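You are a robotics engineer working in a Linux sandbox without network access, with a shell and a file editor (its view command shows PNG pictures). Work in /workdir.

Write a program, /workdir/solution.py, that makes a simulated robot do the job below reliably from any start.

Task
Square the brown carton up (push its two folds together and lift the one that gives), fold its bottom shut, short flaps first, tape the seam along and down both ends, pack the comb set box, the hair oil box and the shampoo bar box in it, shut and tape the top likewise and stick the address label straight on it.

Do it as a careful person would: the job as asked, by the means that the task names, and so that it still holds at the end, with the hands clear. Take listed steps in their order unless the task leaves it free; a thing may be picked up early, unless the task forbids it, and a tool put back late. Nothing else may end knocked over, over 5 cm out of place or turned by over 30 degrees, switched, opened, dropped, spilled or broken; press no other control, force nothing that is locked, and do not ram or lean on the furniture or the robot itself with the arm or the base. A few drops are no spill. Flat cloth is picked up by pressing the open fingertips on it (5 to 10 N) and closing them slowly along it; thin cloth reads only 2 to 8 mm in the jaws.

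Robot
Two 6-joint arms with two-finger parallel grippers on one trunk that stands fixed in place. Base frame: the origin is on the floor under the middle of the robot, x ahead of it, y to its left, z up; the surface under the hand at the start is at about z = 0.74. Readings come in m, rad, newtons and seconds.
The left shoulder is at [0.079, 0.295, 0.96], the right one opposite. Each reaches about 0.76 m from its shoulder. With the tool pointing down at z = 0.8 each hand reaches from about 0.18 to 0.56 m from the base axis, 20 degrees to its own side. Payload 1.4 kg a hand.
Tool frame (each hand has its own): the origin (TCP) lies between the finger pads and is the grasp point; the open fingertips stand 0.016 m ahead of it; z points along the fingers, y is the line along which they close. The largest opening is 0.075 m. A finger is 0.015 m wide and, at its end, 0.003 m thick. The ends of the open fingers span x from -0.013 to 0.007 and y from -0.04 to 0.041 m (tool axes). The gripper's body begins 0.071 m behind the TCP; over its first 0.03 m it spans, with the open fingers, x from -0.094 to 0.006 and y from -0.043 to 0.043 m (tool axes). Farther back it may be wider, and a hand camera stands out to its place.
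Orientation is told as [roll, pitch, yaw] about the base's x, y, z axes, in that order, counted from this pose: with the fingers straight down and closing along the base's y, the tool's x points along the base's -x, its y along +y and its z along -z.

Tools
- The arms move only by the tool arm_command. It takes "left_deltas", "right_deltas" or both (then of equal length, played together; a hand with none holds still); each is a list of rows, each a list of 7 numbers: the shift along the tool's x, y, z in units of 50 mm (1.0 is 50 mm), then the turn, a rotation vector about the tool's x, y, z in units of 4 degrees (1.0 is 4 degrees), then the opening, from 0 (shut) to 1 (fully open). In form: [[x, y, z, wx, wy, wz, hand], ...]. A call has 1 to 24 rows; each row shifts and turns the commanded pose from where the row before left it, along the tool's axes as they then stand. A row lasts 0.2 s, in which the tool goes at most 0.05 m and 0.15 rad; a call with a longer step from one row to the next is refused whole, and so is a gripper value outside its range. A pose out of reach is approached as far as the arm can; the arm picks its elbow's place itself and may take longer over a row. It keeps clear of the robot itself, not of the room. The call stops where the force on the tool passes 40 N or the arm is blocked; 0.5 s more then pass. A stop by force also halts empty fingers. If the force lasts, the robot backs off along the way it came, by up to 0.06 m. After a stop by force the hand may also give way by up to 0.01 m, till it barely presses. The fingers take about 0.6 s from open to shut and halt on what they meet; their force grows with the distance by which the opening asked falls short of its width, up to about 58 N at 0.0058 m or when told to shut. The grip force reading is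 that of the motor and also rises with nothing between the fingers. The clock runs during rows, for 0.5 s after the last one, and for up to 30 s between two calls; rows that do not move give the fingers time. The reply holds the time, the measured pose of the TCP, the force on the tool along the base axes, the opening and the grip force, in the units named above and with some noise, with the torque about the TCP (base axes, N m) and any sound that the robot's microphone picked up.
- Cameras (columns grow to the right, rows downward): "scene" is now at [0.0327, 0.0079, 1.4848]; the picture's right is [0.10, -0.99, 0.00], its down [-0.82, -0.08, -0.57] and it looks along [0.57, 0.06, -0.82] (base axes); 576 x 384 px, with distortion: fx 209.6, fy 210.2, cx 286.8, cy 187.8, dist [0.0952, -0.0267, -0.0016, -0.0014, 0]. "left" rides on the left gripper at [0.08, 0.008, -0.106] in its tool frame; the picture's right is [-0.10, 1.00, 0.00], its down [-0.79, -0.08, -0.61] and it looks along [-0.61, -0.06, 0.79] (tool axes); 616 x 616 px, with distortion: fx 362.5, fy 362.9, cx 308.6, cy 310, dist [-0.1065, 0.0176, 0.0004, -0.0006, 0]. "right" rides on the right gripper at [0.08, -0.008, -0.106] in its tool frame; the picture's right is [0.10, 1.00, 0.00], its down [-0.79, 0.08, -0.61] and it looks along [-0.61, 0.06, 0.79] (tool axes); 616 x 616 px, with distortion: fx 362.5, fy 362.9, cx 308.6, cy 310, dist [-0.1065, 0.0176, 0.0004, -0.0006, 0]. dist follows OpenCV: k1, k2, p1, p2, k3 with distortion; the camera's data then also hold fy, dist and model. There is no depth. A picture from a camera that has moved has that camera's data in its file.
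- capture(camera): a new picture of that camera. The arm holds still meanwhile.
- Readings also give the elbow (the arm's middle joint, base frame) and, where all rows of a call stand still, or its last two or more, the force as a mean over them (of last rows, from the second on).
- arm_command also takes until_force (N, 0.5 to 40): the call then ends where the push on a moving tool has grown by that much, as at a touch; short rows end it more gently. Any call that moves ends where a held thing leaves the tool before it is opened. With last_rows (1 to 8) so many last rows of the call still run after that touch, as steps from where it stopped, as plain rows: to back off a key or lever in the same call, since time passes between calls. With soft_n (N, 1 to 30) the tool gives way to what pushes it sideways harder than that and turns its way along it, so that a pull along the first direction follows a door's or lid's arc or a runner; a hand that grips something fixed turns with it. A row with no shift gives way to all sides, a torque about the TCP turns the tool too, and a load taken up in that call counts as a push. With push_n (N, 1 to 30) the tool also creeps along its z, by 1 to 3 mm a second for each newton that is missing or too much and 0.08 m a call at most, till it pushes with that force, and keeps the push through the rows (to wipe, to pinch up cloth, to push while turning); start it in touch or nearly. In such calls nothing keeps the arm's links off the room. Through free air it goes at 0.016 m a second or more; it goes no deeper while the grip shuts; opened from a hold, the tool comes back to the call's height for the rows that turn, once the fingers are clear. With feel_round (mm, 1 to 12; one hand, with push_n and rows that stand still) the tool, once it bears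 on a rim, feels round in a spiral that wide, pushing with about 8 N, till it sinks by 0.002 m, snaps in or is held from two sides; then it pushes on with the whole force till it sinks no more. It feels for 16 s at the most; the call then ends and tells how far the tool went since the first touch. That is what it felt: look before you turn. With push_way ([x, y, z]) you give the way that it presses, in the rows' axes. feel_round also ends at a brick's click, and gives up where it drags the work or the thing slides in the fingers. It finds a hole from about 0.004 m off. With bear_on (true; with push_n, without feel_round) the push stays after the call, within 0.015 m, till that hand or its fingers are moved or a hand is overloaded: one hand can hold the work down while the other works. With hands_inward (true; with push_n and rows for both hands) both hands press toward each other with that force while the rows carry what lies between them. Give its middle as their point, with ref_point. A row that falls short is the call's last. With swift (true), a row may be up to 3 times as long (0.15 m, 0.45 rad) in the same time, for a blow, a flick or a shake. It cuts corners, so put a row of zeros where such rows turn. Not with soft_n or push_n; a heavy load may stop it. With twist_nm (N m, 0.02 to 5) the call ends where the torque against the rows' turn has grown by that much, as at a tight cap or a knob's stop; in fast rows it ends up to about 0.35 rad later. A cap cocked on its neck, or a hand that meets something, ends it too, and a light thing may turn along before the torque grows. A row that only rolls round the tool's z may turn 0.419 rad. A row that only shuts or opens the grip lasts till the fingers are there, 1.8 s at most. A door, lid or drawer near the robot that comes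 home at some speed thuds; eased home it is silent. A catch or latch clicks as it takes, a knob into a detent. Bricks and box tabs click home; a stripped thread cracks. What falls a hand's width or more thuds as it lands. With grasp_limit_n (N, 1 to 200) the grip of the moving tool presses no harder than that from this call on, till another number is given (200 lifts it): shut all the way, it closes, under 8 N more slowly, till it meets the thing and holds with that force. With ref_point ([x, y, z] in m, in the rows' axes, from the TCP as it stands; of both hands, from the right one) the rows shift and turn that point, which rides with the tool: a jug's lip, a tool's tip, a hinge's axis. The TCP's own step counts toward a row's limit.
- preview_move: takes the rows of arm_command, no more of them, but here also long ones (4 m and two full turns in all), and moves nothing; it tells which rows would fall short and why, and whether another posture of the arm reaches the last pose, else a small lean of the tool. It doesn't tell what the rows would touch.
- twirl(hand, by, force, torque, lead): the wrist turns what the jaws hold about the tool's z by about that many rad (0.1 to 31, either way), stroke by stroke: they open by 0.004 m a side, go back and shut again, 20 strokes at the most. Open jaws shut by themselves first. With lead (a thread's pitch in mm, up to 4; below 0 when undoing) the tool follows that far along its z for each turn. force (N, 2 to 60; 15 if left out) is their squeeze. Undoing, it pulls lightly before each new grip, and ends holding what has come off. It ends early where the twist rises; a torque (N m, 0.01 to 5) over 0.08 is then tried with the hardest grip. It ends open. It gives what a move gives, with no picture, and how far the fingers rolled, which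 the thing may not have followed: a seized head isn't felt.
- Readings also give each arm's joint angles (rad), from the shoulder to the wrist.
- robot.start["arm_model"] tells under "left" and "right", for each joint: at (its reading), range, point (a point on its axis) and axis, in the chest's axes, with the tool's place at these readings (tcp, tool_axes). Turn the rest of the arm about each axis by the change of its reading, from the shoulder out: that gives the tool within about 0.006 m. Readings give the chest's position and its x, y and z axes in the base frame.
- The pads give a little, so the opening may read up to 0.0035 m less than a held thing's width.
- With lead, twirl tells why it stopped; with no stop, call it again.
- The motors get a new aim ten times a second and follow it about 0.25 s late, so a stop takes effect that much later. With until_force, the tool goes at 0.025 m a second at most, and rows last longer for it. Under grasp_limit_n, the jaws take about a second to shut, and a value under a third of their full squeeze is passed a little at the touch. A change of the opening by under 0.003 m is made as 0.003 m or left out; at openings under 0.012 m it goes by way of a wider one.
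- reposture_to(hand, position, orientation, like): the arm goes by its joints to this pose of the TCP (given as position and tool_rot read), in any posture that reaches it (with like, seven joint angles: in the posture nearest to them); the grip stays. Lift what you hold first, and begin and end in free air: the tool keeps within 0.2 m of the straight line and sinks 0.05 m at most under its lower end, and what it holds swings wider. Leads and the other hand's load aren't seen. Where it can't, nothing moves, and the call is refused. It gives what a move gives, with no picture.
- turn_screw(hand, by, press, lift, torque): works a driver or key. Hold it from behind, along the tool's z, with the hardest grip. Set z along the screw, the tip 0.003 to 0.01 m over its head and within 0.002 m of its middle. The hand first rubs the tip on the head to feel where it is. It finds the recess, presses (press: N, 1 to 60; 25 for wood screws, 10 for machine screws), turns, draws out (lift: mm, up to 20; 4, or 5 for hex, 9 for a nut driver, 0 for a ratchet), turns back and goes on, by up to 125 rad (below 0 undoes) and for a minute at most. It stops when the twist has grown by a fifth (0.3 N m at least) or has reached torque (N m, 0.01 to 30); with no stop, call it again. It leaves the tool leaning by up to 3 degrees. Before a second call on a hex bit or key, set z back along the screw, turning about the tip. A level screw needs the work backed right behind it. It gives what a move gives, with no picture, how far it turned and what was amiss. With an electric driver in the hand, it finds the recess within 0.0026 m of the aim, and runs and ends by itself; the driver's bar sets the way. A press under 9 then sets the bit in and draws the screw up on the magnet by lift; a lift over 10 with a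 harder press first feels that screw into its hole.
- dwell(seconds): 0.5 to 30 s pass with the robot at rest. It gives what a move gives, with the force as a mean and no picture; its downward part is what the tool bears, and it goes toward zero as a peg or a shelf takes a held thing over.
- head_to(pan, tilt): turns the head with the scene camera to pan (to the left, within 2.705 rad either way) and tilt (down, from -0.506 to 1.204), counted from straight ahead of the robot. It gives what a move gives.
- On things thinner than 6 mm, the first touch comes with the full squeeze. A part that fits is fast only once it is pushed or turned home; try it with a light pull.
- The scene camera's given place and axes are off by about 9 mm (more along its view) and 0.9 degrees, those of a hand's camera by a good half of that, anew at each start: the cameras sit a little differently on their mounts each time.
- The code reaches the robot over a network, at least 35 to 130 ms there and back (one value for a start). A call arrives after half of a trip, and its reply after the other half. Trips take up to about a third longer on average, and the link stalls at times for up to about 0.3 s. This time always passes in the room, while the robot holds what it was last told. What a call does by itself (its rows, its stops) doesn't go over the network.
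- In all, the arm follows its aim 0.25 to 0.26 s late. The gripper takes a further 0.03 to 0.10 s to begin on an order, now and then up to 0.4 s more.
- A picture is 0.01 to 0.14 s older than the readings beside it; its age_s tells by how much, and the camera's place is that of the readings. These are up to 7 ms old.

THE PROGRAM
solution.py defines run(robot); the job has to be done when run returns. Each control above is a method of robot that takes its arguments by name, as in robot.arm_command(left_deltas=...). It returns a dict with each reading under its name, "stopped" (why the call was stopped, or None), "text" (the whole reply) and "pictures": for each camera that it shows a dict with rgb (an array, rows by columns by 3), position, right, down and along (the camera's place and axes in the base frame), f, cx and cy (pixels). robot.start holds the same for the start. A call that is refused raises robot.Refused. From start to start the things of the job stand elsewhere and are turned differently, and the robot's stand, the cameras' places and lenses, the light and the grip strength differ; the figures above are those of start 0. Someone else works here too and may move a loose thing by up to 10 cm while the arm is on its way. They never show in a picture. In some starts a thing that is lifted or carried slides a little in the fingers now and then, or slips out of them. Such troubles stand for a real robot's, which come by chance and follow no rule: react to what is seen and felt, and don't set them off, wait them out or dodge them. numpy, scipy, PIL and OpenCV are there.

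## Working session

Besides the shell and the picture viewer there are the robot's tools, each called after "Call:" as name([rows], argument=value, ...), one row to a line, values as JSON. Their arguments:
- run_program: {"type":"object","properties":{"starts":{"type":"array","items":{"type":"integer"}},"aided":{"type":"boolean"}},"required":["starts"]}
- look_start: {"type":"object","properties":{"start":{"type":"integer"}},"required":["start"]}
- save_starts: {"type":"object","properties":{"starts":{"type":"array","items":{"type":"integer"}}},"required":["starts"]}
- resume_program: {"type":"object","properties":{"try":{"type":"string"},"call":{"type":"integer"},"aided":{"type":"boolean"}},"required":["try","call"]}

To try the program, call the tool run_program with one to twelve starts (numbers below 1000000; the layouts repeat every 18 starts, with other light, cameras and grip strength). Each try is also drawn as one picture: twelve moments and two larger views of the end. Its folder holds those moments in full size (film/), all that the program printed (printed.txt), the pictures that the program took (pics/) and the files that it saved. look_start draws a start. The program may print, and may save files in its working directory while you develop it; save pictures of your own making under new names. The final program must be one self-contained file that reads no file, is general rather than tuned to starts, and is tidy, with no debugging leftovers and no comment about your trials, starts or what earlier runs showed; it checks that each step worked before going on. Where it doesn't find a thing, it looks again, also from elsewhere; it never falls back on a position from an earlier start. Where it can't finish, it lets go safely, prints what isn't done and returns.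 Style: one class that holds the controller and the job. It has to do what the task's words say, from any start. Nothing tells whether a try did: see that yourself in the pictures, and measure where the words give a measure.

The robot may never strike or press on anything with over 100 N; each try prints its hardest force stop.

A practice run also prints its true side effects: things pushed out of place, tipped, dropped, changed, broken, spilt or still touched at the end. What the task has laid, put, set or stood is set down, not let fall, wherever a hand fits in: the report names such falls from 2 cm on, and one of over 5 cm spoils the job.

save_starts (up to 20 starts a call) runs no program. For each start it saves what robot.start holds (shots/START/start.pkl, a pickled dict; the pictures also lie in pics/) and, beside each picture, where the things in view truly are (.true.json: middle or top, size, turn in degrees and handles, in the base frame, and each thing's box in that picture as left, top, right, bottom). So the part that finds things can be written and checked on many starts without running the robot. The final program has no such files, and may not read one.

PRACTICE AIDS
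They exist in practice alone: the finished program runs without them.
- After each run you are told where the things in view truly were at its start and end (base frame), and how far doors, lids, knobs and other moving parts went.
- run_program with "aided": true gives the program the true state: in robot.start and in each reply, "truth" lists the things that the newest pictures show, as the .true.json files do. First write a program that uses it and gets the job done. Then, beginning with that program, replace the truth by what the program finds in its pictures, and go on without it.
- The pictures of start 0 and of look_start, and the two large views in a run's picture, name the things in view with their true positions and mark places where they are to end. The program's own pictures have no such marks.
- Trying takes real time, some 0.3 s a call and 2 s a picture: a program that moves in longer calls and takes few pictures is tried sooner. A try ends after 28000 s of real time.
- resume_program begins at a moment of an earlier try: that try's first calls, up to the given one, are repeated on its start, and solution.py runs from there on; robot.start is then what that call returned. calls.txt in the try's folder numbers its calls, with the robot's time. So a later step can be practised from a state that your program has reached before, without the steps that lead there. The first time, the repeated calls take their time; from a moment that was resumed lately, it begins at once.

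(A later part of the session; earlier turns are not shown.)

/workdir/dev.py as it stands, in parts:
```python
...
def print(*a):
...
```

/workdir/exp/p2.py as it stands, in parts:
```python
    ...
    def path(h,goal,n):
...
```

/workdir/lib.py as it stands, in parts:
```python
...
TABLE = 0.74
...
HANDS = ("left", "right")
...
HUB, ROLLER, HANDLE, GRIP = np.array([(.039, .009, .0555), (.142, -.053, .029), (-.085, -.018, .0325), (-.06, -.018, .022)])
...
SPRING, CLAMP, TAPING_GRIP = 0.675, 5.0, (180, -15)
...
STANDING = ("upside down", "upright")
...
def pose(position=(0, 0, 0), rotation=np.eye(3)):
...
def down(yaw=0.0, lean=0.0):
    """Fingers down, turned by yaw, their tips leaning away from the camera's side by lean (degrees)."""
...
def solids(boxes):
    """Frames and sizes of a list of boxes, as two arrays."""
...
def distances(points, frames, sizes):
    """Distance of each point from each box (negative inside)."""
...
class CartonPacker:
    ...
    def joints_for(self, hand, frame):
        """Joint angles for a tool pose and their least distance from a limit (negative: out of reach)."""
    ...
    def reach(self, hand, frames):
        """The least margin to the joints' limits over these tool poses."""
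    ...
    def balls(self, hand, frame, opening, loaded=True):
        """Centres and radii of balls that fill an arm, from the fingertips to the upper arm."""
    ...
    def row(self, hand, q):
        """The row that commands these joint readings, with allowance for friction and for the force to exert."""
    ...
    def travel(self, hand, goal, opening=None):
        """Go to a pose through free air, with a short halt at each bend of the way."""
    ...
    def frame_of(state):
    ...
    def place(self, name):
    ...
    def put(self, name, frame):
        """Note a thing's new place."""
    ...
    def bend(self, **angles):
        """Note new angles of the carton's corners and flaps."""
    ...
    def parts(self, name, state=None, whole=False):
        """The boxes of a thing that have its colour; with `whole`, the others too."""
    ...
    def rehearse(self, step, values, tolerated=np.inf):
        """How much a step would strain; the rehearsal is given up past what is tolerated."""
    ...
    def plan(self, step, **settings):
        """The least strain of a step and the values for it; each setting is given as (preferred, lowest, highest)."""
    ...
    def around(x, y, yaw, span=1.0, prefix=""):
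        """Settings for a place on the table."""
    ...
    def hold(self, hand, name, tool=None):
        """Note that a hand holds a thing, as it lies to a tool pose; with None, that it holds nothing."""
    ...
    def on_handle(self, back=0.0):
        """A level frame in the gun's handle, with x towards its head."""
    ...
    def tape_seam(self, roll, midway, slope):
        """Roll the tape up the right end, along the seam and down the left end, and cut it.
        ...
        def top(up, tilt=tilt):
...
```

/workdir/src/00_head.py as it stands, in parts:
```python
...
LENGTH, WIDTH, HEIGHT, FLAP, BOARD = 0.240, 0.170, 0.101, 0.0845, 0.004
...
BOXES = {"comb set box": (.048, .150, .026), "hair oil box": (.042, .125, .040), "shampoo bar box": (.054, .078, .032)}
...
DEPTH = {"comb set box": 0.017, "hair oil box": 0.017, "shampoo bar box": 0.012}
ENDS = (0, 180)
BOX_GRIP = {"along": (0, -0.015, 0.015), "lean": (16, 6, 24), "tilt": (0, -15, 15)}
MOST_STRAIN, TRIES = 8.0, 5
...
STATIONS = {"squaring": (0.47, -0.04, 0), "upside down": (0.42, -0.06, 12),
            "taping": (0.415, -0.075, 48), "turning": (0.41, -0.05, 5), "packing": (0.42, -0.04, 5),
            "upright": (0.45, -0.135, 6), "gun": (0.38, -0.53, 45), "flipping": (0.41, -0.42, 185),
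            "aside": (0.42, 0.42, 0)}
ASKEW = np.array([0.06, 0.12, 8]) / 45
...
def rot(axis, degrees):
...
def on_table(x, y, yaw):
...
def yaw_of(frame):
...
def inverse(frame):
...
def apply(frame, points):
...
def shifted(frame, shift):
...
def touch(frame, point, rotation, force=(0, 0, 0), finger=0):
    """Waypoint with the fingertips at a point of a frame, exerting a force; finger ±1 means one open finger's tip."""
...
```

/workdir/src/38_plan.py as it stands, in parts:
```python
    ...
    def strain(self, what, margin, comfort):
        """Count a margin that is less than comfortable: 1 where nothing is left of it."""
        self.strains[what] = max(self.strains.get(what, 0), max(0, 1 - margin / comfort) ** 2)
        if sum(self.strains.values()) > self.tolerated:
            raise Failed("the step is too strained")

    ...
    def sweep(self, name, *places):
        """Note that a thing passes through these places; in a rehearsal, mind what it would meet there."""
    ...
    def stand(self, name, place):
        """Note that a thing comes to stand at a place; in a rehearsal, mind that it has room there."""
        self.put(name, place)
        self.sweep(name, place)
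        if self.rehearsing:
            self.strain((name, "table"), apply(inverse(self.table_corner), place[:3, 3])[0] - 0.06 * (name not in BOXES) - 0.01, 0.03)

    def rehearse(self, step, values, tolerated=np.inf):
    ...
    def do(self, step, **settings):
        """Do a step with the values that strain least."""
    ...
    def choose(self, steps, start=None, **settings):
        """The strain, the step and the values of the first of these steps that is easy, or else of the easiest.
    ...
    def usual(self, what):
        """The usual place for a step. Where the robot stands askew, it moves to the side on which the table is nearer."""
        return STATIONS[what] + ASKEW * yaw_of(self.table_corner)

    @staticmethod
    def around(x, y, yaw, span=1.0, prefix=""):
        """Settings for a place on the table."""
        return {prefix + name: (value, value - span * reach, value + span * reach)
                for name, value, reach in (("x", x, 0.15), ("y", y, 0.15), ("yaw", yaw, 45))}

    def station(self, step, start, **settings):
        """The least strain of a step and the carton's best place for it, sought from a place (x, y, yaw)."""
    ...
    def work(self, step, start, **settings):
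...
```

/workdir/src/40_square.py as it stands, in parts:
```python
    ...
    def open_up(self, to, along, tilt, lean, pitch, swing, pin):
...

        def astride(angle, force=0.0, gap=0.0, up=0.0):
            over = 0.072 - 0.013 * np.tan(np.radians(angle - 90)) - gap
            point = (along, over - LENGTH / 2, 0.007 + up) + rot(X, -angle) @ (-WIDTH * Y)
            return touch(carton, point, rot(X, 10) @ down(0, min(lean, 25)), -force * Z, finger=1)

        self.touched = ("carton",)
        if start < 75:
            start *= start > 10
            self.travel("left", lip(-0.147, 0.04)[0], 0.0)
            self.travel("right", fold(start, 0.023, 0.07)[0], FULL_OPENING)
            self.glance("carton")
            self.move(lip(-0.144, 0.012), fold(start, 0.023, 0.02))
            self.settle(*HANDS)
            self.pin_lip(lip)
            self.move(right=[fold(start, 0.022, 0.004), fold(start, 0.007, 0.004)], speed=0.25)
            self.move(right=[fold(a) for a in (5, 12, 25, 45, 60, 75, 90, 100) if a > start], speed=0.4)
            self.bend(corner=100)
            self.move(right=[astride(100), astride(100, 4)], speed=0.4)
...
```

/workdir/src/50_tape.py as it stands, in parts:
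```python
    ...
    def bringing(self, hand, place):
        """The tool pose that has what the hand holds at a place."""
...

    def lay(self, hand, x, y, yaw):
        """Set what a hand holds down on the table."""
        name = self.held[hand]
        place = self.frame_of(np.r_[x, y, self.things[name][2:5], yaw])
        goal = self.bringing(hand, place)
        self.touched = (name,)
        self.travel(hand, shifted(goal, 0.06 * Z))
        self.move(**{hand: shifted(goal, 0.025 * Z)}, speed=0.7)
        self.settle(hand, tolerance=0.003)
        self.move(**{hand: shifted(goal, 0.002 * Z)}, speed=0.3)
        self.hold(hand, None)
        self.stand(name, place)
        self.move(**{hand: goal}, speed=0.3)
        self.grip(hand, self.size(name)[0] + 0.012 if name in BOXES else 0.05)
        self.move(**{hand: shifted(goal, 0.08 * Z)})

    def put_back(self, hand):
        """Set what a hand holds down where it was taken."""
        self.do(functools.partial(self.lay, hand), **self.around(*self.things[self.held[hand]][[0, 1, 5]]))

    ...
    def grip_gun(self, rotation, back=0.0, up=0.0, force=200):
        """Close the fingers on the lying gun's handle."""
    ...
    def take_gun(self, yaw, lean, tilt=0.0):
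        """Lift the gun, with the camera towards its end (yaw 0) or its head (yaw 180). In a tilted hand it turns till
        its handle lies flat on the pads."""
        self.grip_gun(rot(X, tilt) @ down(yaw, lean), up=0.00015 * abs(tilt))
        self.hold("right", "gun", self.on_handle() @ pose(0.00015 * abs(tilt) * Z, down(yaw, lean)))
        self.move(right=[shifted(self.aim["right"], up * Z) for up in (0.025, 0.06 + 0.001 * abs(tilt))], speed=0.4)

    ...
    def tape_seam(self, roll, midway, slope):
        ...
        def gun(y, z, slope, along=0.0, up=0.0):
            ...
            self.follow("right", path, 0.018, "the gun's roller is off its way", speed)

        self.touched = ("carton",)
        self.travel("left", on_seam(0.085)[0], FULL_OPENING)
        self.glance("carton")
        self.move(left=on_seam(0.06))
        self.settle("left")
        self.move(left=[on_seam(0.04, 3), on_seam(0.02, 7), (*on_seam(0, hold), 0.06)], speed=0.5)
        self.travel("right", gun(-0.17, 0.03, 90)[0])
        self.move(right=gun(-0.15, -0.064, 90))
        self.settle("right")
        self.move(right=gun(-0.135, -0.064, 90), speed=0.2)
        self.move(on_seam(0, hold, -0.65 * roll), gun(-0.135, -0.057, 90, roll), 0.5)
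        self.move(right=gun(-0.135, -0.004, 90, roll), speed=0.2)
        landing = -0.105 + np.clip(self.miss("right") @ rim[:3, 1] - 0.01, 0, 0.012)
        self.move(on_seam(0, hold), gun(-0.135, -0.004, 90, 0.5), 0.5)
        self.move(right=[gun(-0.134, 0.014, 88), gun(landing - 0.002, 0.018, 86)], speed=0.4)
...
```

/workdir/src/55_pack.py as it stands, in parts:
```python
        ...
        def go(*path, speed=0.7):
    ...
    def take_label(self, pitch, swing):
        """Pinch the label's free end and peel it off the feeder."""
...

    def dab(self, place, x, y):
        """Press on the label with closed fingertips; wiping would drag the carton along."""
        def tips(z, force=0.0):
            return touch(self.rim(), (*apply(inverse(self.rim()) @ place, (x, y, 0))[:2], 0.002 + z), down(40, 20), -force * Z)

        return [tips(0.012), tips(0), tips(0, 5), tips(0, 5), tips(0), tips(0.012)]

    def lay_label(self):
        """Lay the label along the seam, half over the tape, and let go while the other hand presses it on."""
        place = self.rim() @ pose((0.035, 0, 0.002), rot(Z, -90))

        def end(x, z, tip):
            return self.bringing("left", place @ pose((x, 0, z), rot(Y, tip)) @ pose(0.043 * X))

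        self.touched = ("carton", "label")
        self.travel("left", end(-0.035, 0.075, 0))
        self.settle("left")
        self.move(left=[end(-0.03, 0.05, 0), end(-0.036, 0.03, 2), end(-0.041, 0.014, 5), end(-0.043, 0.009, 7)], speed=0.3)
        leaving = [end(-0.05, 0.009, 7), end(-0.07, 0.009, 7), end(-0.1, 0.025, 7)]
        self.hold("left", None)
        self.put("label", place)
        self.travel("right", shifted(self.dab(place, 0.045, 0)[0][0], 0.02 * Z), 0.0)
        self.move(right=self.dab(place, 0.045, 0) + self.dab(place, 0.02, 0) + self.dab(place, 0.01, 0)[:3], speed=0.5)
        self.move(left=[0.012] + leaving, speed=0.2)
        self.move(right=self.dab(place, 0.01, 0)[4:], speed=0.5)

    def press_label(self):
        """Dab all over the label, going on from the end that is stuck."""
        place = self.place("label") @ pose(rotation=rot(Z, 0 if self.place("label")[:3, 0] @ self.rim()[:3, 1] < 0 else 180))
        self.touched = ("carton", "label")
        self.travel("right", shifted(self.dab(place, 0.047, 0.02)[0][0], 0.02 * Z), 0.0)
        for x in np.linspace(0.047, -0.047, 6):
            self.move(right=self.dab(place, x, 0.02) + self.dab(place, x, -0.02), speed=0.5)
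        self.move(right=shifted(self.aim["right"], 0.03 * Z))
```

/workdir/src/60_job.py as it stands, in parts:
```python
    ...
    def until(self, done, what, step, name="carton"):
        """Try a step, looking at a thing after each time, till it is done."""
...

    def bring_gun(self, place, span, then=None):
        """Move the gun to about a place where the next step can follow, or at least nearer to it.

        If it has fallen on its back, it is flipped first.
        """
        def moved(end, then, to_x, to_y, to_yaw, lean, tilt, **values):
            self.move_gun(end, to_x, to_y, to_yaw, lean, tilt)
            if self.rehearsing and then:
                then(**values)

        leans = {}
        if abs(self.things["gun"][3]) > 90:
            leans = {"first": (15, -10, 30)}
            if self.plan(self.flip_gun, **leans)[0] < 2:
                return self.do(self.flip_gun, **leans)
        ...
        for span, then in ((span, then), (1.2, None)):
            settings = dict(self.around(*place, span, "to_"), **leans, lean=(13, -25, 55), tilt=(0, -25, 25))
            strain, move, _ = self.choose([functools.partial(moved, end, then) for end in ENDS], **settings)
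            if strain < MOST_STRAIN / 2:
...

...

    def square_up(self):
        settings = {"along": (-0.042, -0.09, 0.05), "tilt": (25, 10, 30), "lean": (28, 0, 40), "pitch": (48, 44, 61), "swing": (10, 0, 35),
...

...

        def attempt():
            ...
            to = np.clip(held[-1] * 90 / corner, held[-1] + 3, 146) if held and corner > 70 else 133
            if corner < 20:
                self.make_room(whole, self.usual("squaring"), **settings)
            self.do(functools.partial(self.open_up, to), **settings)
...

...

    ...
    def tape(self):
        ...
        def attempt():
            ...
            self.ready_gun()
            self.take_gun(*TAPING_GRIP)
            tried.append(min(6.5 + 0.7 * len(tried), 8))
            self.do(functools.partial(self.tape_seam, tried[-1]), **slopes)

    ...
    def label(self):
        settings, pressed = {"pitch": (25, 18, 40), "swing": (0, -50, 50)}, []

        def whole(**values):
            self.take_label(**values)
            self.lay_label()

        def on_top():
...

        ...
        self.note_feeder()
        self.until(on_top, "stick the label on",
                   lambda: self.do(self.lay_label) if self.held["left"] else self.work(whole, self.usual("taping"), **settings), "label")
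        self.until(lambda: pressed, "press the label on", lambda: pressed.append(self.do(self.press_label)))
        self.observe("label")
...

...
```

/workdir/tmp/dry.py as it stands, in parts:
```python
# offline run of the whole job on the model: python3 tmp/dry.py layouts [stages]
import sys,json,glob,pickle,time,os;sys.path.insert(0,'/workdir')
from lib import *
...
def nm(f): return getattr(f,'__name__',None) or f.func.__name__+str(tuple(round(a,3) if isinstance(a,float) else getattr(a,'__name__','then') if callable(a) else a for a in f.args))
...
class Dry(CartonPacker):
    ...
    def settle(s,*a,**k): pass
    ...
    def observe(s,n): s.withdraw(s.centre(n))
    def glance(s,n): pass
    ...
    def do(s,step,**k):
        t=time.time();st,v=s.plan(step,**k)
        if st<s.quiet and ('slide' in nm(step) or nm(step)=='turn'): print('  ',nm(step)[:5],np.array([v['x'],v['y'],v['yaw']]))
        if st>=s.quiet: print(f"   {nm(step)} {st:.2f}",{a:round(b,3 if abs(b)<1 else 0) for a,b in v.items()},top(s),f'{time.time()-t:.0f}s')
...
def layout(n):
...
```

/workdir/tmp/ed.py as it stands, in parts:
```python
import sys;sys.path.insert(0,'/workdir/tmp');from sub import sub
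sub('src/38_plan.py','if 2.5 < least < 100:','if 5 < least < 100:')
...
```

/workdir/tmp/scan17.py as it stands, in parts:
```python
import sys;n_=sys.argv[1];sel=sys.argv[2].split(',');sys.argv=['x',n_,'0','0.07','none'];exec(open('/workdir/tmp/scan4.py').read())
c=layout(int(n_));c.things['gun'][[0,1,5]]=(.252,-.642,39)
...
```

```bash
cd /workdir && cat > tmp/g4.py <<'E'
import sys;sys.path.insert(0,'/workdir/tmp');from dry import *
c=layout(4);tc=c.table_corner
c.things['gun'][[0,1,5]]=(.735,-.195,-47)
print('carton e,u',apply(inverse(tc),c.place('carton')[:3,3]))
S={"along": (-0.042, -0.09, 0.05), "tilt": (25, 10, 30), "lean": (28, 0, 40), "pitch": (48, 44, 61), "swing": (10, 0, 35),"pin": (-0.02, -0.021, 0.03)}
for e in (float(sys.argv[1]),):
 for u in (-.5,-.56,-.62,-.68,-.74):
  for yaw in (12,27,42):
    p=apply(tc,(e,u,0));c.put('carton',on_table(p[0],p[1],yaw))
    s,v=c.plan(functools.partial(c.open_up,133),**S);t=top(c)
    lip=apply(inverse(tc)@c.place('carton'),(-.146,v['pin'],0))[0]
    c.bend(corner=90)
    s2,v2=c.plan(c.stand_up,**c.around(.48,.07,20,.5),swing=(30,10,60));c.bend(corner=2)
    print(e,u,yaw,p[:2],'lip e',round(lip,3),round(s,1),t,'| stand',round(s2,1),top(c),flush=True)
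E
(timeout 500 python3 -u tmp/g4.py .15 > tmp/s40.txt &); timeout 500 python3 -u tmp/g4.py .12 > tmp/s41.txt; sleep 15; cut -c1-230 tmp/s40.txt tmp/s41.txt
```

```text
carton e,u [ 0.19  -0.493  0.   ]
0.15 -0.5 12 [0.42  0.254] lip e 0.013 111.5 right-reach=92.4@open_up+42 arms=12.8@open_up+42 carton-comb set box=5.8@open_up+39 left-body=0.6@pin_lip+9 | stand 0.0 
0.15 -0.5 27 [0.42  0.254] lip e 0.004 50.5 carton-comb set box=37.5@open_up+39 left-body=5.6@pin_lip+9 right-reach=4.4@open_up+42 arms=3.0@open_up+42 | stand 0.1 
0.15 -0.5 42 [0.42  0.254] lip e 0.004 22.2 right-reach=13.4@open_up+42 carton-comb set box=5.0@open_up+39 left-body=3.1@pin_lip+9 arms=0.7@open_up+37 carton-trunk=0.2@open_up+39 | stand 0.0 
0.15 -0.56 12 [0.46 0.21] lip e 0.013 12.4 right-reach=8.4@open_up+42 left-body=2.2@press+1 arms=1.8@open_up+32 | stand 0.1 
0.15 -0.56 27 [0.46 0.21] lip e 0.006 0.4 carton-comb set box=0.3@open_up+39 | stand 0.1 
0.15 -0.56 42 [0.46 0.21] lip e 0.004 18.0 right-reach=17.6@open_up+42 arms=0.4@open_up+37 | stand 0.0 
0.15 -0.62 12 [0.5   0.165] lip e 0.013 1.3 arms=1.3@open_up+32 | stand 0.1 
0.15 -0.62 27 [0.5   0.165] lip e 0.004 0.0  | stand 0.0 
0.15 -0.62 42 [0.5   0.165] lip e 0.004 52.0 right-reach=46.5@open_up+42 right-gun=4.9@open_up+28 arms=0.6@open_up+42 | stand 0.0 
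0.15 -0.68 12 [0.54 0.12] lip e 0.013 0.1  | stand 0.0 
0.15 -0.68 27 [0.54 0.12] lip e 0.004 0.5 arms=0.5@open_up+42 | stand 0.0 
0.15 -0.68 42 [0.54 0.12] lip e 0.004 138.5 right-reach=132.9@open_up+42 right-gun=5.2@open_up+28 arms=0.4@open_up+42 | stand 0.0 
0.15 -0.74 12 [0.58  0.076] lip e 0.013 0.1  | stand 0.0 
carton e,u [ 0.19  -0.493  0.   ]
0.12 -0.5 12 [0.397 0.234] lip e -0.017 49.9 carton-comb set box=28.1@open_up+39 arms=11.1@open_up+42 left-body=8.9@pin_lip+9 right-reach=1.8@open_up+42 | stand 0.0 
0.12 -0.5 27 [0.397 0.234] lip e -0.026 22.1 left-body=10.6@pin_lip+9 carton-comb set box=9.3@open_up+39 arms=2.0@open_up+42 | stand 0.1 
0.12 -0.5 42 [0.397 0.234] lip e -0.026 74.0 carton-comb set box=34.3@open_up+39 carton-trunk=32.0@open_up+39 left-body=5.6@press+1 arms=2.1@open_up+31 | stand 0.1 
0.12 -0.56 12 [0.438 0.189] lip e -0.017 6.7 carton-comb set box=2.6@open_up+39 arms=2.5@open_up+29 left-body=1.6@press+1 | stand 0.1 
0.12 -0.56 27 [0.438 0.189] lip e -0.026 0.3 carton-comb set box=0.2@open_up+39 | stand 0.1 
0.12 -0.56 42 [0.438 0.189] lip e -0.026 0.1  | stand 0.0 
0.12 -0.62 12 [0.478 0.145] lip e -0.015 0.0  | stand 0.1 
0.12 -0.62 27 [0.478 0.145] lip e -0.025 0  | stand 0.1 
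0.12 -0.62 42 [0.478 0.145] lip e -0.026 0.1  | stand 0.0 
0.12 -0.68 12 [0.518 0.1  ] lip e -0.016 0.0  | stand 0.1 
0.12 -0.68 27 [0.518 0.1  ] lip e -0.026 0  | stand 0.1 
0.12 -0.68 42 [0.518 0.1  ] lip e -0.026 12.2 right-reach=11.9@open_up+42 arms=0.3@open_up+37 | stand 0.0 
0.12 -0.74 12 [0.558 0.056] lip e -0.016 0.0  | stand 0.1 
0.12 -0.74 27 [0.558 0.056] lip e -0.025 0.0  | stand 0.1 
0.12 -0.74 42 [0.558 0.056] lip e -0.026 105.1 right-reach=104.8@open_up+42 arms=0.2@open_up+42 | stand 0.4 carton-table=0.4@stand_up+18
```

```bash
cd /workdir && cat > tmp/g4.py <<'E'
import sys;sys.path.insert(0,'/workdir/tmp');from dry import *
import lib
c=layout(4);tc=c.table_corner
c.things['gun'][[0,1,5]]=(.735,-.195,-47)
for lean in (-25,-15,-5,5,15):
    f=c.on_handle()@pose(rotation=down(180,lean));ce,r=c.balls('right',f,.02);d=(distances(ce,*solids(c.parts('gun',whole=True)[:-1]))-r[:,None]).min(1);print(lean,d[:22].round(3))
c.stance='upside down';c.things['carton']=np.r_[.487,.045,TABLE,0,0,58,90,45,90,45,90]
J=c.judge
def judge(rows):
    J(rows);f=sys._getframe(2)
    while f.f_code.co_name!='tape_seam' and f.f_back: f=f.f_back
    if f.f_code.co_name!='tape_seam': return
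    a,b=[c.balls(h,c.aim[h],c.opening[h]) for h in HANDS];D=np.linalg.norm(a[0][:,None]-b[0],axis=2)-a[1][:,None]-b[1];i,j=np.unravel_index(D.argmin(),D.shape)
    print(f.f_lineno-f.f_code.co_firstlineno,*[f'{h[0]} {c.reach(h,[c.aim[h]]):.2f}' for h in rows],'gap',round(D.min(),3),i-len(a[1]),j-len(b[1]),j,np.degrees(c.joints_for('right',c.aim['right'])[0]).round(0))
c.judge=judge
def armed(**v):
    c.hold("right", "gun", c.place("gun") @ pose(GRIP, down(*TAPING_GRIP)));c.tape_seam(6.5,**v)
c.rehearse(armed,dict(midway=-.045,slope=89))
E
python3 -u tmp/g4.py
```

```text
-25 [0.046 0.057 0.08  0.062 0.107 0.071 0.103 0.133 0.038 0.049 0.073 0.053 0.101 0.062 0.096 0.128 0.113 0.087 0.116 0.155 0.102 0.09 ]
-15 [0.048 0.056 0.079 0.058 0.105 0.064 0.097 0.129 0.04  0.048 0.072 0.048 0.098 0.054 0.09  0.123 0.105 0.078 0.108 0.145 0.092 0.081]
-5 [0.05  0.055 0.077 0.053 0.1   0.056 0.091 0.122 0.042 0.047 0.07  0.043 0.093 0.046 0.083 0.116 0.097 0.069 0.098 0.135 0.083 0.07 ]
5 [0.051 0.054 0.075 0.048 0.094 0.048 0.083 0.115 0.044 0.045 0.067 0.037 0.087 0.037 0.075 0.109 0.087 0.059 0.088 0.125 0.073 0.056]
15 [0.053 0.053 0.071 0.043 0.088 0.039 0.075 0.108 0.046 0.044 0.064 0.032 0.08  0.028 0.066 0.101 0.078 0.049 0.079 0.116 0.063 0.038]
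21 l 0.49 gap 0.262 -19 -41 7 [ -0. -18. 103.  79.  92.  -0.]
23 l 0.60 gap 0.264 -19 -41 7 [ -0. -18. 103.  79.  92.  -0.]
25 l 0.83 gap 0.285 -19 -41 7 [ -0. -18. 103.  79.  92.  -0.]
26 r -0.35 gap 0.133 -11 -43 5 [ 16.  54.  14.  42.  51. -21.]
27 r 0.85 gap 0.096 -11 -41 7 [ 17.  36.  68.   5.  53. -20.]
29 r 0.88 gap 0.082 -11 -41 7 [ 19.  33.  72.   3.  54. -19.]
30 l 0.83 r 0.88 gap 0.082 -11 -41 7 [ 19.  33.  70.   5.  54. -19.]
31 r 0.84 gap 0.092 -11 -42 6 [ 19.  35.  55.  18.  54. -19.]
33 l 0.83 r 0.84 gap 0.092 -11 -42 6 [ 19.  35.  55.  18.  54. -19.]
34 r 0.97 gap 0.056 -11 -45 3 [ 23.  28.  62.  17.  60. -21.]
35 r 0.97 gap 0.054 -11 -45 3 [ 23.  27.  64.  16.  60. -21.]
35 r 0.99 gap 0.038 -11 -45 3 [ 25.  25.  67.  15.  61. -20.]
35 r 1.04 gap 0.008 -11 -45 3 [ 28.  21.  73.  13.  64. -17.]
37 l 0.52 gap 0.055 -26 -26 22 [ 28.  21.  73.  13.  64. -17.]
38 l 0.56 gap 0.055 -26 -26 22 [ 28.  21.  73.  13.  64. -17.]
39 l 0.56 gap 0.055 -26 -26 22 [ 28.  21.  73.  13.  64. -17.]
40 r 1.27 gap 0.032 -26 -26 22 [ 59.   7. 102.  -8. 101. -39.]
40 r 0.98 gap 0.013 -3 -13 35 [ 79.  15. 104. -18. 123. -49.]
41 r 0.90 gap -0.001 -2 -13 35 [ 83.  20. 106. -26. 127. -52.]
44 l 0.56 r 0.90 gap -0.002 -2 -13 35 [ 83.  20. 107. -27. 127. -52.]
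44 l 0.56 r 0.90 gap -0.002 -2 -13 35 [ 83.  20. 107. -27. 127. -52.]
44 l 0.56 r 0.90 gap -0.002 -2 -13 35 [ 83.  20. 107. -27. 127. -52.]
47 r 0.90 gap -0.002 -2 -13 35 [ 83.  24. 111. -35. 127. -52.]
50 r 1.07 gap 0.018 -3 -13 35 [ 76.  15. 110. -23. 118. -37.]
50 r 1.15 gap 0.025 -4 -13 35 [ 73.  13. 109. -19. 113. -32.]
50 r 1.16 gap 0.034 -4 -13 35 [ 69.  11. 108. -15. 108. -26.]
53 l 0.56 r 1.19 gap 0.034 -4 -13 35 [ 69.  10. 107. -14. 108. -26.]
54 r 1.20 gap 0.026 -4 -13 35 [ 71.  11. 106. -13. 110. -26.]
55 l 0.46 gap 0.026 -4 -13 35 [ 71.  11. 106. -13. 110. -26.]
56 l 0.37 gap -0.005 -22 -13 35 [ 71.  11. 106. -13. 110. -26.]
57 r 1.18 gap -0.004 -19 -47 1 [ 72.  10.  84.  10. 111. -26.]
```

```bash
cd /workdir && cat > tmp/ed.py <<'E'
import sys;sys.path.insert(0,'/workdir/tmp');from sub import sub
sub('src/50_tape.py','gun(-0.17, 0.03, 90)','gun(-0.17, -0.02, 90)',
'''    def lay(self, hand, x, y, yaw):
        """Set what a hand holds down on the table."""
        name = self.held[hand]
        place = self.frame_of(np.r_[x, y, self.things[name][2:5], yaw])
        goal = self.bringing(hand, place)
        self.touched = (name,)
''','''    def lay(self, hand, x, y, yaw, tilt=0.0):
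        """Set what a hand holds down on the table; with a tilt, it touches with an edge and sinks flat as it is let go."""
        def lowest(tool):
            return np.min(apply(tool, self.carried[hand][:, :3])[:, 2] - self.carried[hand][:, 3])

        name = self.held[hand]
        place = self.frame_of(np.r_[x, y, self.things[name][2:5], yaw])
        level = self.bringing(hand, place)
        goal = pose(level[:3, 3], rot(place[:3, 0], tilt) @ level[:3, :3])
        goal = shifted(goal, (lowest(level) - lowest(goal)) * Z)
        self.touched = (name,)
        self.strain((hand, "tilt"), 33 - abs(tilt), 30)
''','[[0, 1, 5]]))','[[0, 1, 5]]), tilt=(0, -25, 25))',
'''        self.grip_gun(rot(X, tilt) @ down(yaw, lean), up=0.00015 * abs(tilt))
''','''        self.strain(("right", "tilt"), 33 - abs(tilt), 30)
        self.grip_gun(rot(X, tilt) @ down(yaw, lean), up=0.00015 * abs(tilt))
''')
sub('src/40_square.py','''    @staticmethod
    def end_wall''','''    def turn_flat(self, turn):
        """Push on the far end of the flat carton's left fold, so that it turns and its right fold comes nearer."""
        start, pivot = self.place("carton"), np.array([-0.17, -WIDTH / 2, 0])
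        places = [start @ pose(pivot, rot(Z, -angle)) @ pose(-pivot) for angle in np.linspace(0, turn, 5)]

        def fold(frame, gap=0.0, height=0.003):
            return touch(frame, (0.1, LENGTH / 2 + 0.009 + gap, height), down(-90, 5))

        self.touched = ("carton",)
        self.sweep("carton", *places[1:])
        self.travel("left", fold(start, 0.012, 0.05)[0], 0.0)
        self.glance("carton")
        self.move(left=fold(start, 0.012, 0.015))
        self.settle("left")
        self.stand("carton", places[-1])
        self.move(left=[fold(start, 0.012), *map(fold, places), fold(places[-1], 0.012), fold(places[-1], 0.012, 0.05)], speed=0.4)

    @staticmethod
    def end_wall''','''            start *= start > 10
''','''            start *= start > 10
            self.strain(("left", "edge"), self.inland(apply(carton, (-0.146, pin, 0))), 0.015)
''')
sub('src/38_plan.py','''        if self.rehearsing:
            self.strain((name, "table"), apply(inverse(self.table_corner), place[:3, 3])[0] - 0.06 * (name not in BOXES) - 0.01, 0.03)
''','''        self.strain((name, "table"), self.inland(place[:3, 3]) - 0.06 * (name not in BOXES) - 0.01, 0.03)

    def inland(self, point):
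        """How far a point lies inside the table's near edge."""
        return apply(inverse(self.table_corner), point)[0]
''','''        self.strains[what] = max(self.strains.get(what, 0), max(0, 1 - margin / comfort) ** 2)
        if sum(self.strains.values()) > self.tolerated:
''','''        self.strains[what] = max(self.strains.get(what, 0), max(0, 1 - margin / comfort) ** 2)
        if self.rehearsing and sum(self.strains.values()) > self.tolerated:
''','''        """The usual place for a step. Where the robot stands askew, it moves to the side on which the table is nearer."""
        return STATIONS[what] + ASKEW * yaw_of(self.table_corner)
''','''        """The usual place for a step. Where the robot stands askew, it moves to the side on which the table is nearer.

        If that leaves no table under the gun, it lies along the table's edge.
        """
        place = STATIONS[what] + ASKEW * yaw_of(self.table_corner)
        if what != "gun" or self.inland((*place[:2], TABLE)) > 0:
            return place
        along_edge = apply(inverse(self.table_corner), self.chest)[1] - 0.65
        return np.r_[apply(self.table_corner, (0.09, along_edge, 0))[:2], yaw_of(self.table_corner) - 90]
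''')
sub('src/55_pack.py','def dab(self, place, x, y):','def dab(self, place, x, y, rotation):','0.002 + z), down(40, 20), -force','0.002 + z), rotation, -force',
'def lay_label(self):','def lay_label(self, heading, lean):','def press_label(self):','def press_label(self, heading, lean):',
'''        self.touched = ("carton", "label")
        self.travel("left", end(''','''        def dab(x):
            return self.dab(place, x, 0, down(heading, lean))

        self.touched = ("carton", "label")
        self.travel("left", end(''','self.dab(place, 0.045, 0)','dab(0.045)','self.dab(place, 0.02, 0)','dab(0.02)','self.dab(place, 0.01, 0)','dab(0.01)',
'''        self.touched = ("carton", "label")
        self.travel("right", shifted(self.dab(place, 0.047, 0.02)[0][0], 0.02 * Z), 0.0)
        for x in np.linspace(0.047, -0.047, 6):
            self.move(right=self.dab(place, x, 0.02) + self.dab(place, x, -0.02), speed=0.5)
''','''        dabs = [sum((self.dab(place, x, y, down(heading, lean)) for y in (0.02, -0.02)), []) for x in np.linspace(0.047, -0.047, 6)]
        self.touched = ("carton", "label")
        self.travel("right", shifted(dabs[0][0][0], 0.02 * Z), 0.0)
        for path in dabs:
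            self.move(right=path, speed=0.5)
''')
s=open('/workdir/src/60_job.py').read()
a=s.index('    def bring_gun');b=s.index('    def square_up')
s=s[:a]+'''    def bring_gun(self, place, span, then=None, **next_settings):
        """Lift or drag the gun to about a place where the next step can follow, or at least nearer to it.

        If it has fallen on its back, it is flipped first.
        """
        def moved(way, end, then, to_x, to_y, to_yaw, lean, lift_tilt, **values):
            way(end, to_x, to_y, to_yaw, lean, lift_tilt)
            if self.rehearsing and then:
                then(**values)

        if abs(self.things["gun"][3]) > 90:
            place, span, then, next_settings = self.usual("flipping"), 1.0, self.flip_gun, {"first": (15, -10, 30)}
            if self.plan(then, **next_settings)[0] < 2:
                return self.do(then, **next_settings)
        found = []
        for (span, then), way in itertools.product(((span, then), (1.2, None)), (self.move_gun, self.drag_gun)):
            settings = dict(self.around(*place, span, "to_"), **next_settings, lean=(13, -25, 55), lift_tilt=(0, -25, 25))
            found.append((*self.choose([functools.partial(moved, way, end, then) for end in ENDS], **settings)[:2], settings))
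            if found[-1][0] < MOST_STRAIN / 2:
                return self.do(found[-1][1], **settings)
        _, move, settings = min(found, key=lambda f: f[0])
        self.work(move, self.things["carton"][[0, 1, 5]], **settings)

    def ready_gun(self):
        """Lay the gun out of the way, turned so that the hand can grip it with the camera towards its head."""
        def ready():
            x, y, _, roll, _, _ = self.things["gun"]
            return self.gun_home and abs(roll) < 90 and np.all(np.abs((x, y) - station[:2]) < 0.18) and self.plan(take, tilt=TILT)[0] < 2

        take, station = functools.partial(self.take_gun, *TAPING_GRIP), self.usual("gun")
        self.observe("gun")
        self.until(ready, "lay the gun ready", lambda: self.bring_gun(station, 1.0, take, tilt=TILT), "gun")

'''+s[b:]
open('/workdir/src/60_job.py','w').write(s)
sub('src/60_job.py','self.take_gun(*TAPING_GRIP)\n','self.do(functools.partial(self.take_gun, *TAPING_GRIP), tilt=TILT)\n','lift_tilt=(0, -25, 25)','lift_tilt=TILT',
'''            if corner < 20:
''','''            if corner < 20 and np.linalg.norm(apply(self.place("carton"), -(LENGTH / 2 + WIDTH) * Y)[:2] - (0.06, -0.3)) > 0.66:
                return self.do(self.turn_flat, turn=(25, 10, 35))
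            if corner < 20:
''','''        settings, pressed = {"pitch": (25, 18, 40), "swing": (0, -50, 50)}, []

        def whole(**values):
            self.take_label(**values)
            self.lay_label()
''','''        taking, dabbing, pressed = {"pitch": (25, 18, 40), "swing": (0, -50, 50)}, {"heading": (40, -20, 60), "lean": (20, 15, 35)}, []

        def whole(pitch, swing, **values):
            self.take_label(pitch, swing)
            self.lay_label(**values)

        def attempt():
            if self.held["left"]:
                return self.do(self.lay_label, **dabbing)
            self.work(whole, self.usual("taping"), **taking, **dabbing)
''','''"stick the label on",
                   lambda: self.do(self.lay_label) if self.held["left"] else self.work(whole, self.usual("taping"), **settings), "label")''','"stick the label on", attempt, "label")','self.do(self.press_label)','self.do(self.press_label, **dabbing)')
sub('src/50_tape.py','tilt=(0, -25, 25))','tilt=TILT)')
sub('src/00_head.py','ENDS = (0, 180)','ENDS, TILT = (0, 180), (0, -25, 25)')
sub('tmp/dry.py',"if st<s.quiet and ('slide' in nm(step) or nm(step)=='turn'): print('  ',nm(step)[:5],np.array([v['x'],v['y'],v['yaw']]))","if st<s.quiet and any(w in nm(step) for w in('slide','moved','turn_f','lay(','aside','stand_up','roll','drawn')): print('  ',nm(step),np.array(list(v.values())))")
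E
python3 tmp/ed.py && ./build.sh exp/all.py && (timeout 1500 python3 -u tmp/dry.py 0,7 13 > tmp/dry_a.txt 2>&1 &) ; (timeout 1500 python3 -u tmp/dry.py 4 13 0.3 > tmp/dry_b.txt 2>&1 &); sleep 420; cut -c1-230 tmp/dry_a.txt tmp/dry_b.txt
```

```text
LAYOUT 0 [ 0.482 -0.039  1.045] gun [ 0.476 -0.408  1.267]
   moved('move_gun', 0, 'then') [ 0.38 -0.53 45.    0.   13.    0.  ]
   slide_flat [ 0.505 -0.07   0.595  0.    14.    10.   ]
   stand_up [ 0.42 -0.06 12.   30.  ]
   slide_standing [ 0.412 -0.105 42.563  0.    45.   ]
   lay('right',) [ 0.38 -0.53 45.    0.  ]
   roll [ 0.444 -0.076 15.617]
   roll [ 0.416 -0.061  9.213]
     station whole(0,) 4.62 [ 0.405 -0.053  6.279]  2s
     station whole(180,) 2.39 [ 0.396 -0.047  4.57 ]  3s
     station drawn 555.34 [ 0.424 -0.059  4.607]  4s
   drawn [ 0.049 45.219  0.005 16.291  1.666]
   slide_standing [ 0.45  -0.135  6.     0.    45.   ]
   slide_standing [ 0.42  -0.109 42.439 -7.902 60.   ]
   lay('right',) [ 0.38 -0.53 45.    0.  ]
   moved('move_gun', 0, None) [ 0.476 -0.408  1.267 13.     0.   ]
   132s
LAYOUT 7 [ 0.482 -0.048 -4.194] gun [ 0.518 -0.421 -5.025]
   moved('move_gun', 0, 'then') [ 0.427 -0.514 44.47   3.683 10.647  4.15 ]
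   slide_flat [ 0.464 -0.069 33.102 -0.011 13.714 22.042]
   NO WAY left withdraw+4 {'arms': array([0.002, 0.002, 0.404]), 'carton': array([ 0.037, -0.015,  0.279])} 0.4 0.15 13s
Trouble in trying to square the carton up: the left arm finds no free way.
   FAILED in square the carton up gave up
   44s
LAYOUT 4 [ 0.444  0.286 56.299] gun [ 0.744  0.015 48.061]
   moved('move_gun', 0, 'then') 2.80 {'to_x': 0.681, 'to_y': -0.173, 'to_yaw': -43.0, 'tilt': 6.0, 'lean': 55.0, 'lift_tilt': -21.0} gun-table=1.9@lay+17 right-tilt=0.4@take_gun+3 right-table=0.3@lay+18 right-reach=0.3@grip_gun+9 
   turn_flat [25.]
   turn_flat 44.19 {'turn': 10.0} left-reach=43.8@turn_flat+15 left-leaflet=0.4@turn_flat+15 2s
     station whole 257.59 [  0.508   0.09  -13.193] right-reach=254.4@stand_up+20 carton-table=2.1@stand_up+18 right-gun=0.6@slide_flat+16 carton-gun=0.5@slide_flat+10 46s
   slide_flat 1.07 {'x': 0.508, 'y': 0.089, 'yaw': -13.0, 'along': -0.052, 'tilt': 11.0, 'lean': 30.0} right-gun=0.5@slide_flat+16 carton-gun=0.5@slide_flat+10 5s
   open_up(133,) 1.54 {'along': -0.056, 'tilt': 25.0, 'lean': 27.0, 'pitch': 44.0, 'swing': 0.0, 'pin': -0.019} arms=0.9@open_up+33 left-edge=0.4@open_up+22 7s
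   stand_up [ 0.475  0.107 -0.06  54.104]
     station whole 6.60 [ 0.44   0.047 26.753] carton-table=6.1@slide_standing+11 right-reach=0.4@shut_near+17 120s
   slide_standing 4.77 {'x': 0.446, 'y': 0.053, 'yaw': 27.0, 'left': 0.273, 'right': 45.0} carton-table=4.8@slide_standing+11 6s
     station bend_flap('left', 46) 2.46 [ 0.43   0.098 52.975] carton-table=2.5@slide_standing+11 12s
   bend_flap('left', 46) 2.45 {'along': 0.02, 'tilt': 34.0} right-reach=2.5@bend_flap+8 0s
     station shut_near 0.60 [ 0.48   0.087 18.353] carton-table=0.3@slide_standing+11 8s
   shut_near 1.07 {'tilt': 76.0} right-reach=1.1@shut_near+17 0s
     station armed 14.80 [ 0.428  0.032 53.376] carton-table=9.6@slide_standing+11 arms=5.2@lead+1 54s
   slide_standing 7.94 {'x': 0.434, 'y': 0.038, 'yaw': 53.0, 'left': 0.0, 'right': 60.0} carton-table=7.9@slide_standing+11 10s
   tape_seam(6.5,) 8.18 {'midway': -0.045, 'slope': 89.0} arms=8.2@tape_seam+44 8s
   lay('right',) 2.73 {'x': 0.671, 'y': -0.168, 'yaw': -43.0, 'tilt': 4.0} gun-table=2.3@lay+17 right-carton=0.2@lay+12 right-reach=0.2@lay+12 1s
```

```bash
cd /workdir && pkill -f dry.py; mkdir -p tmp/old && cat old/src_088/[0-8]*.py > tmp/old/lib.py && sed "s#sys.path.insert(0,'/workdir')#sys.path.insert(0,'/workdir/tmp/old')#" tmp/dry.py > tmp/old/dry.py && (timeout 300 python3 -u tmp/old/dry.py 7,0 3 0.01 > tmp/dry_a.txt 2>&1 &) ; cat > tmp/scan4b.py <<'E'
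import sys;sys.argv=['x','4','0','0.07','none'];exec(open('/workdir/tmp/scan4.py').read())
def armed(**v):
    c.hold("right", "gun", c.place("gun") @ pose(GRIP, down(*TAPING_GRIP)));c.tape_seam(6.5,**v)
u0=apply(inverse(tc),(.47,0.07,TABLE))[1]
def sh(): return '/'.join(f"{(k if isinstance(k,str) else k[0][0]+k[1][0])[:2]}{min(v,99):.0f}" for k,v in c.strains.items() if v>.5) or 'ok'
for st in STANDING[:1]:
  c.stance=st;c.things['carton'][6:]=(90,45,90,45,90)
  for edge in (.06,.075):
    print(st,edge)
    for u in u0+np.arange(-.08,.11,.03):
        p=apply(tc,(edge,u,0));row=[]
        for yaw in (55,60,65,70,75,80):
            c.put('carton',on_table(p[0],p[1],yaw));s=c.rehearse(armed,dict(midway=-.045,slope=89));a=sh()
            c.plan(functools.partial(c.slide_standing,p[0],p[1],yaw),left=(0,-40,60),right=(45,-40,60))
            row.append(a+' '+sh())
        print(p[:2],*[f'{r:20}' for r in row])
E
python3 -u tmp/scan4b.py; cut -c1-230 tmp/dry_a.txt
```

```text
upside down 0.06
[0.52  0.008] lr18/ar1 rr99        ar1/rr26 rr99        ar1/rr99 rr99        ar1/rr99 rr99        ar1/rr99 rr99        ar1/rr99 rr99       
[0.5  0.03] ar5 rr99             ar1/rr1 rr99         ar1/rr41 rr99        ar1/rr99 rr99        ar1/rr99 rr99        ar1/rr99 rr99       
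[0.48  0.052] ar9 rr99             ar3 rr99             ar1/rr6 rr99         ar1/rr66 rr99        ar1/rr99 rr99        ar1/rr99 rr99       
[0.46  0.075] ar14 rr99            ar7 rr99             ar2 rr99             ar1/rr20 rr99        ar1/rr99 rr99        ar1/rr99 rr99       
[0.44  0.097] ar20 rr47            ar12 rr99            ar3 rr99             ar1/rr1 rr99         ar1/rr48 rr99        ar1/rr99 rr99       
[0.42  0.119] ar21 rr1             ar17 rr99            ar7 rr99             ar3 rr99             ar1/rr16 rr99        ar1/rr98 rr99       
[0.4   0.142] ar21 ok              ar18 rr38            ar11 rr99            ar9 rr99             ar4/rr3/rb3 rr99     ar1/rr55/rb2 rr99   
upside down 0.075
[0.532 0.018] lr55/ar2/rr8 rr99    ar1/rr74 rr99        ar1/rr99 rr99        ar1/rr99 rr99        ar1/rr99 rr99        ar1/rr99 rr99       
[0.512 0.04 ] lr2/ar7 rr99         ar1/rr18 rr99        ar1/rr99 rr99        ar1/rr99 rr99        ar1/rr99 rr99        ar1/rr99 rr99       
[0.491 0.062] ar14 rr99            ar6 rr99             ar1/rr37 rr99        ar1/rr99 rr99        ar1/rr99 rr99        ar1/rr99 rr99       
[0.471 0.085] ar16 rr99            ar11 rr99            ar4/rr6 rr99         ar1/rr68 rr99        ar1/rr99 rr99        ar1/rr99 rr99       
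[0.451 0.107] ar24 rr99            ar16 rr99            ar6 rr99             ar2/rr25 rr99        ar1/rr99 rr99        ar1/rr99 rr99       
[0.431 0.129] ar21 rr25            ar21 rr99            ar10 rr99            ar5/rr5 rr99         ar2/rr65 rr99        ar1/rr99 rr99       
[0.411 0.152] ar21 ok              ar20 rr99            ar12 rr99            ar10 rr99            ar6/rr32 rr99        ar2/rr99/rb1 rr99   
LAYOUT 7 [ 0.482 -0.048 -4.194] gun [ 0.518 -0.421 -5.025]
   moved(0, 'then') [ 0.437 -0.528 43.809 15.761 -3.707]
   slide_flat [ 0.497 -0.081 -1.287  0.    14.    10.   ]
   open_up(133,) 0.02 {'along': -0.042, 'tilt': 25.0, 'lean': 28.0, 'pitch': 48.0, 'swing': 10.0}  0s
   stand_up [ 0.42 -0.06 12.   30.  ]
   19s
LAYOUT 0 [ 0.482 -0.039  1.045] gun [ 0.476 -0.408  1.267]
   moved(0, 'then') [ 0.38 -0.53 45.   13.    0.  ]
   slide_flat [ 0.501 -0.077  3.876  0.    14.    10.   ]
   stand_up [ 0.42 -0.06 12.   30.  ]
   12s
```

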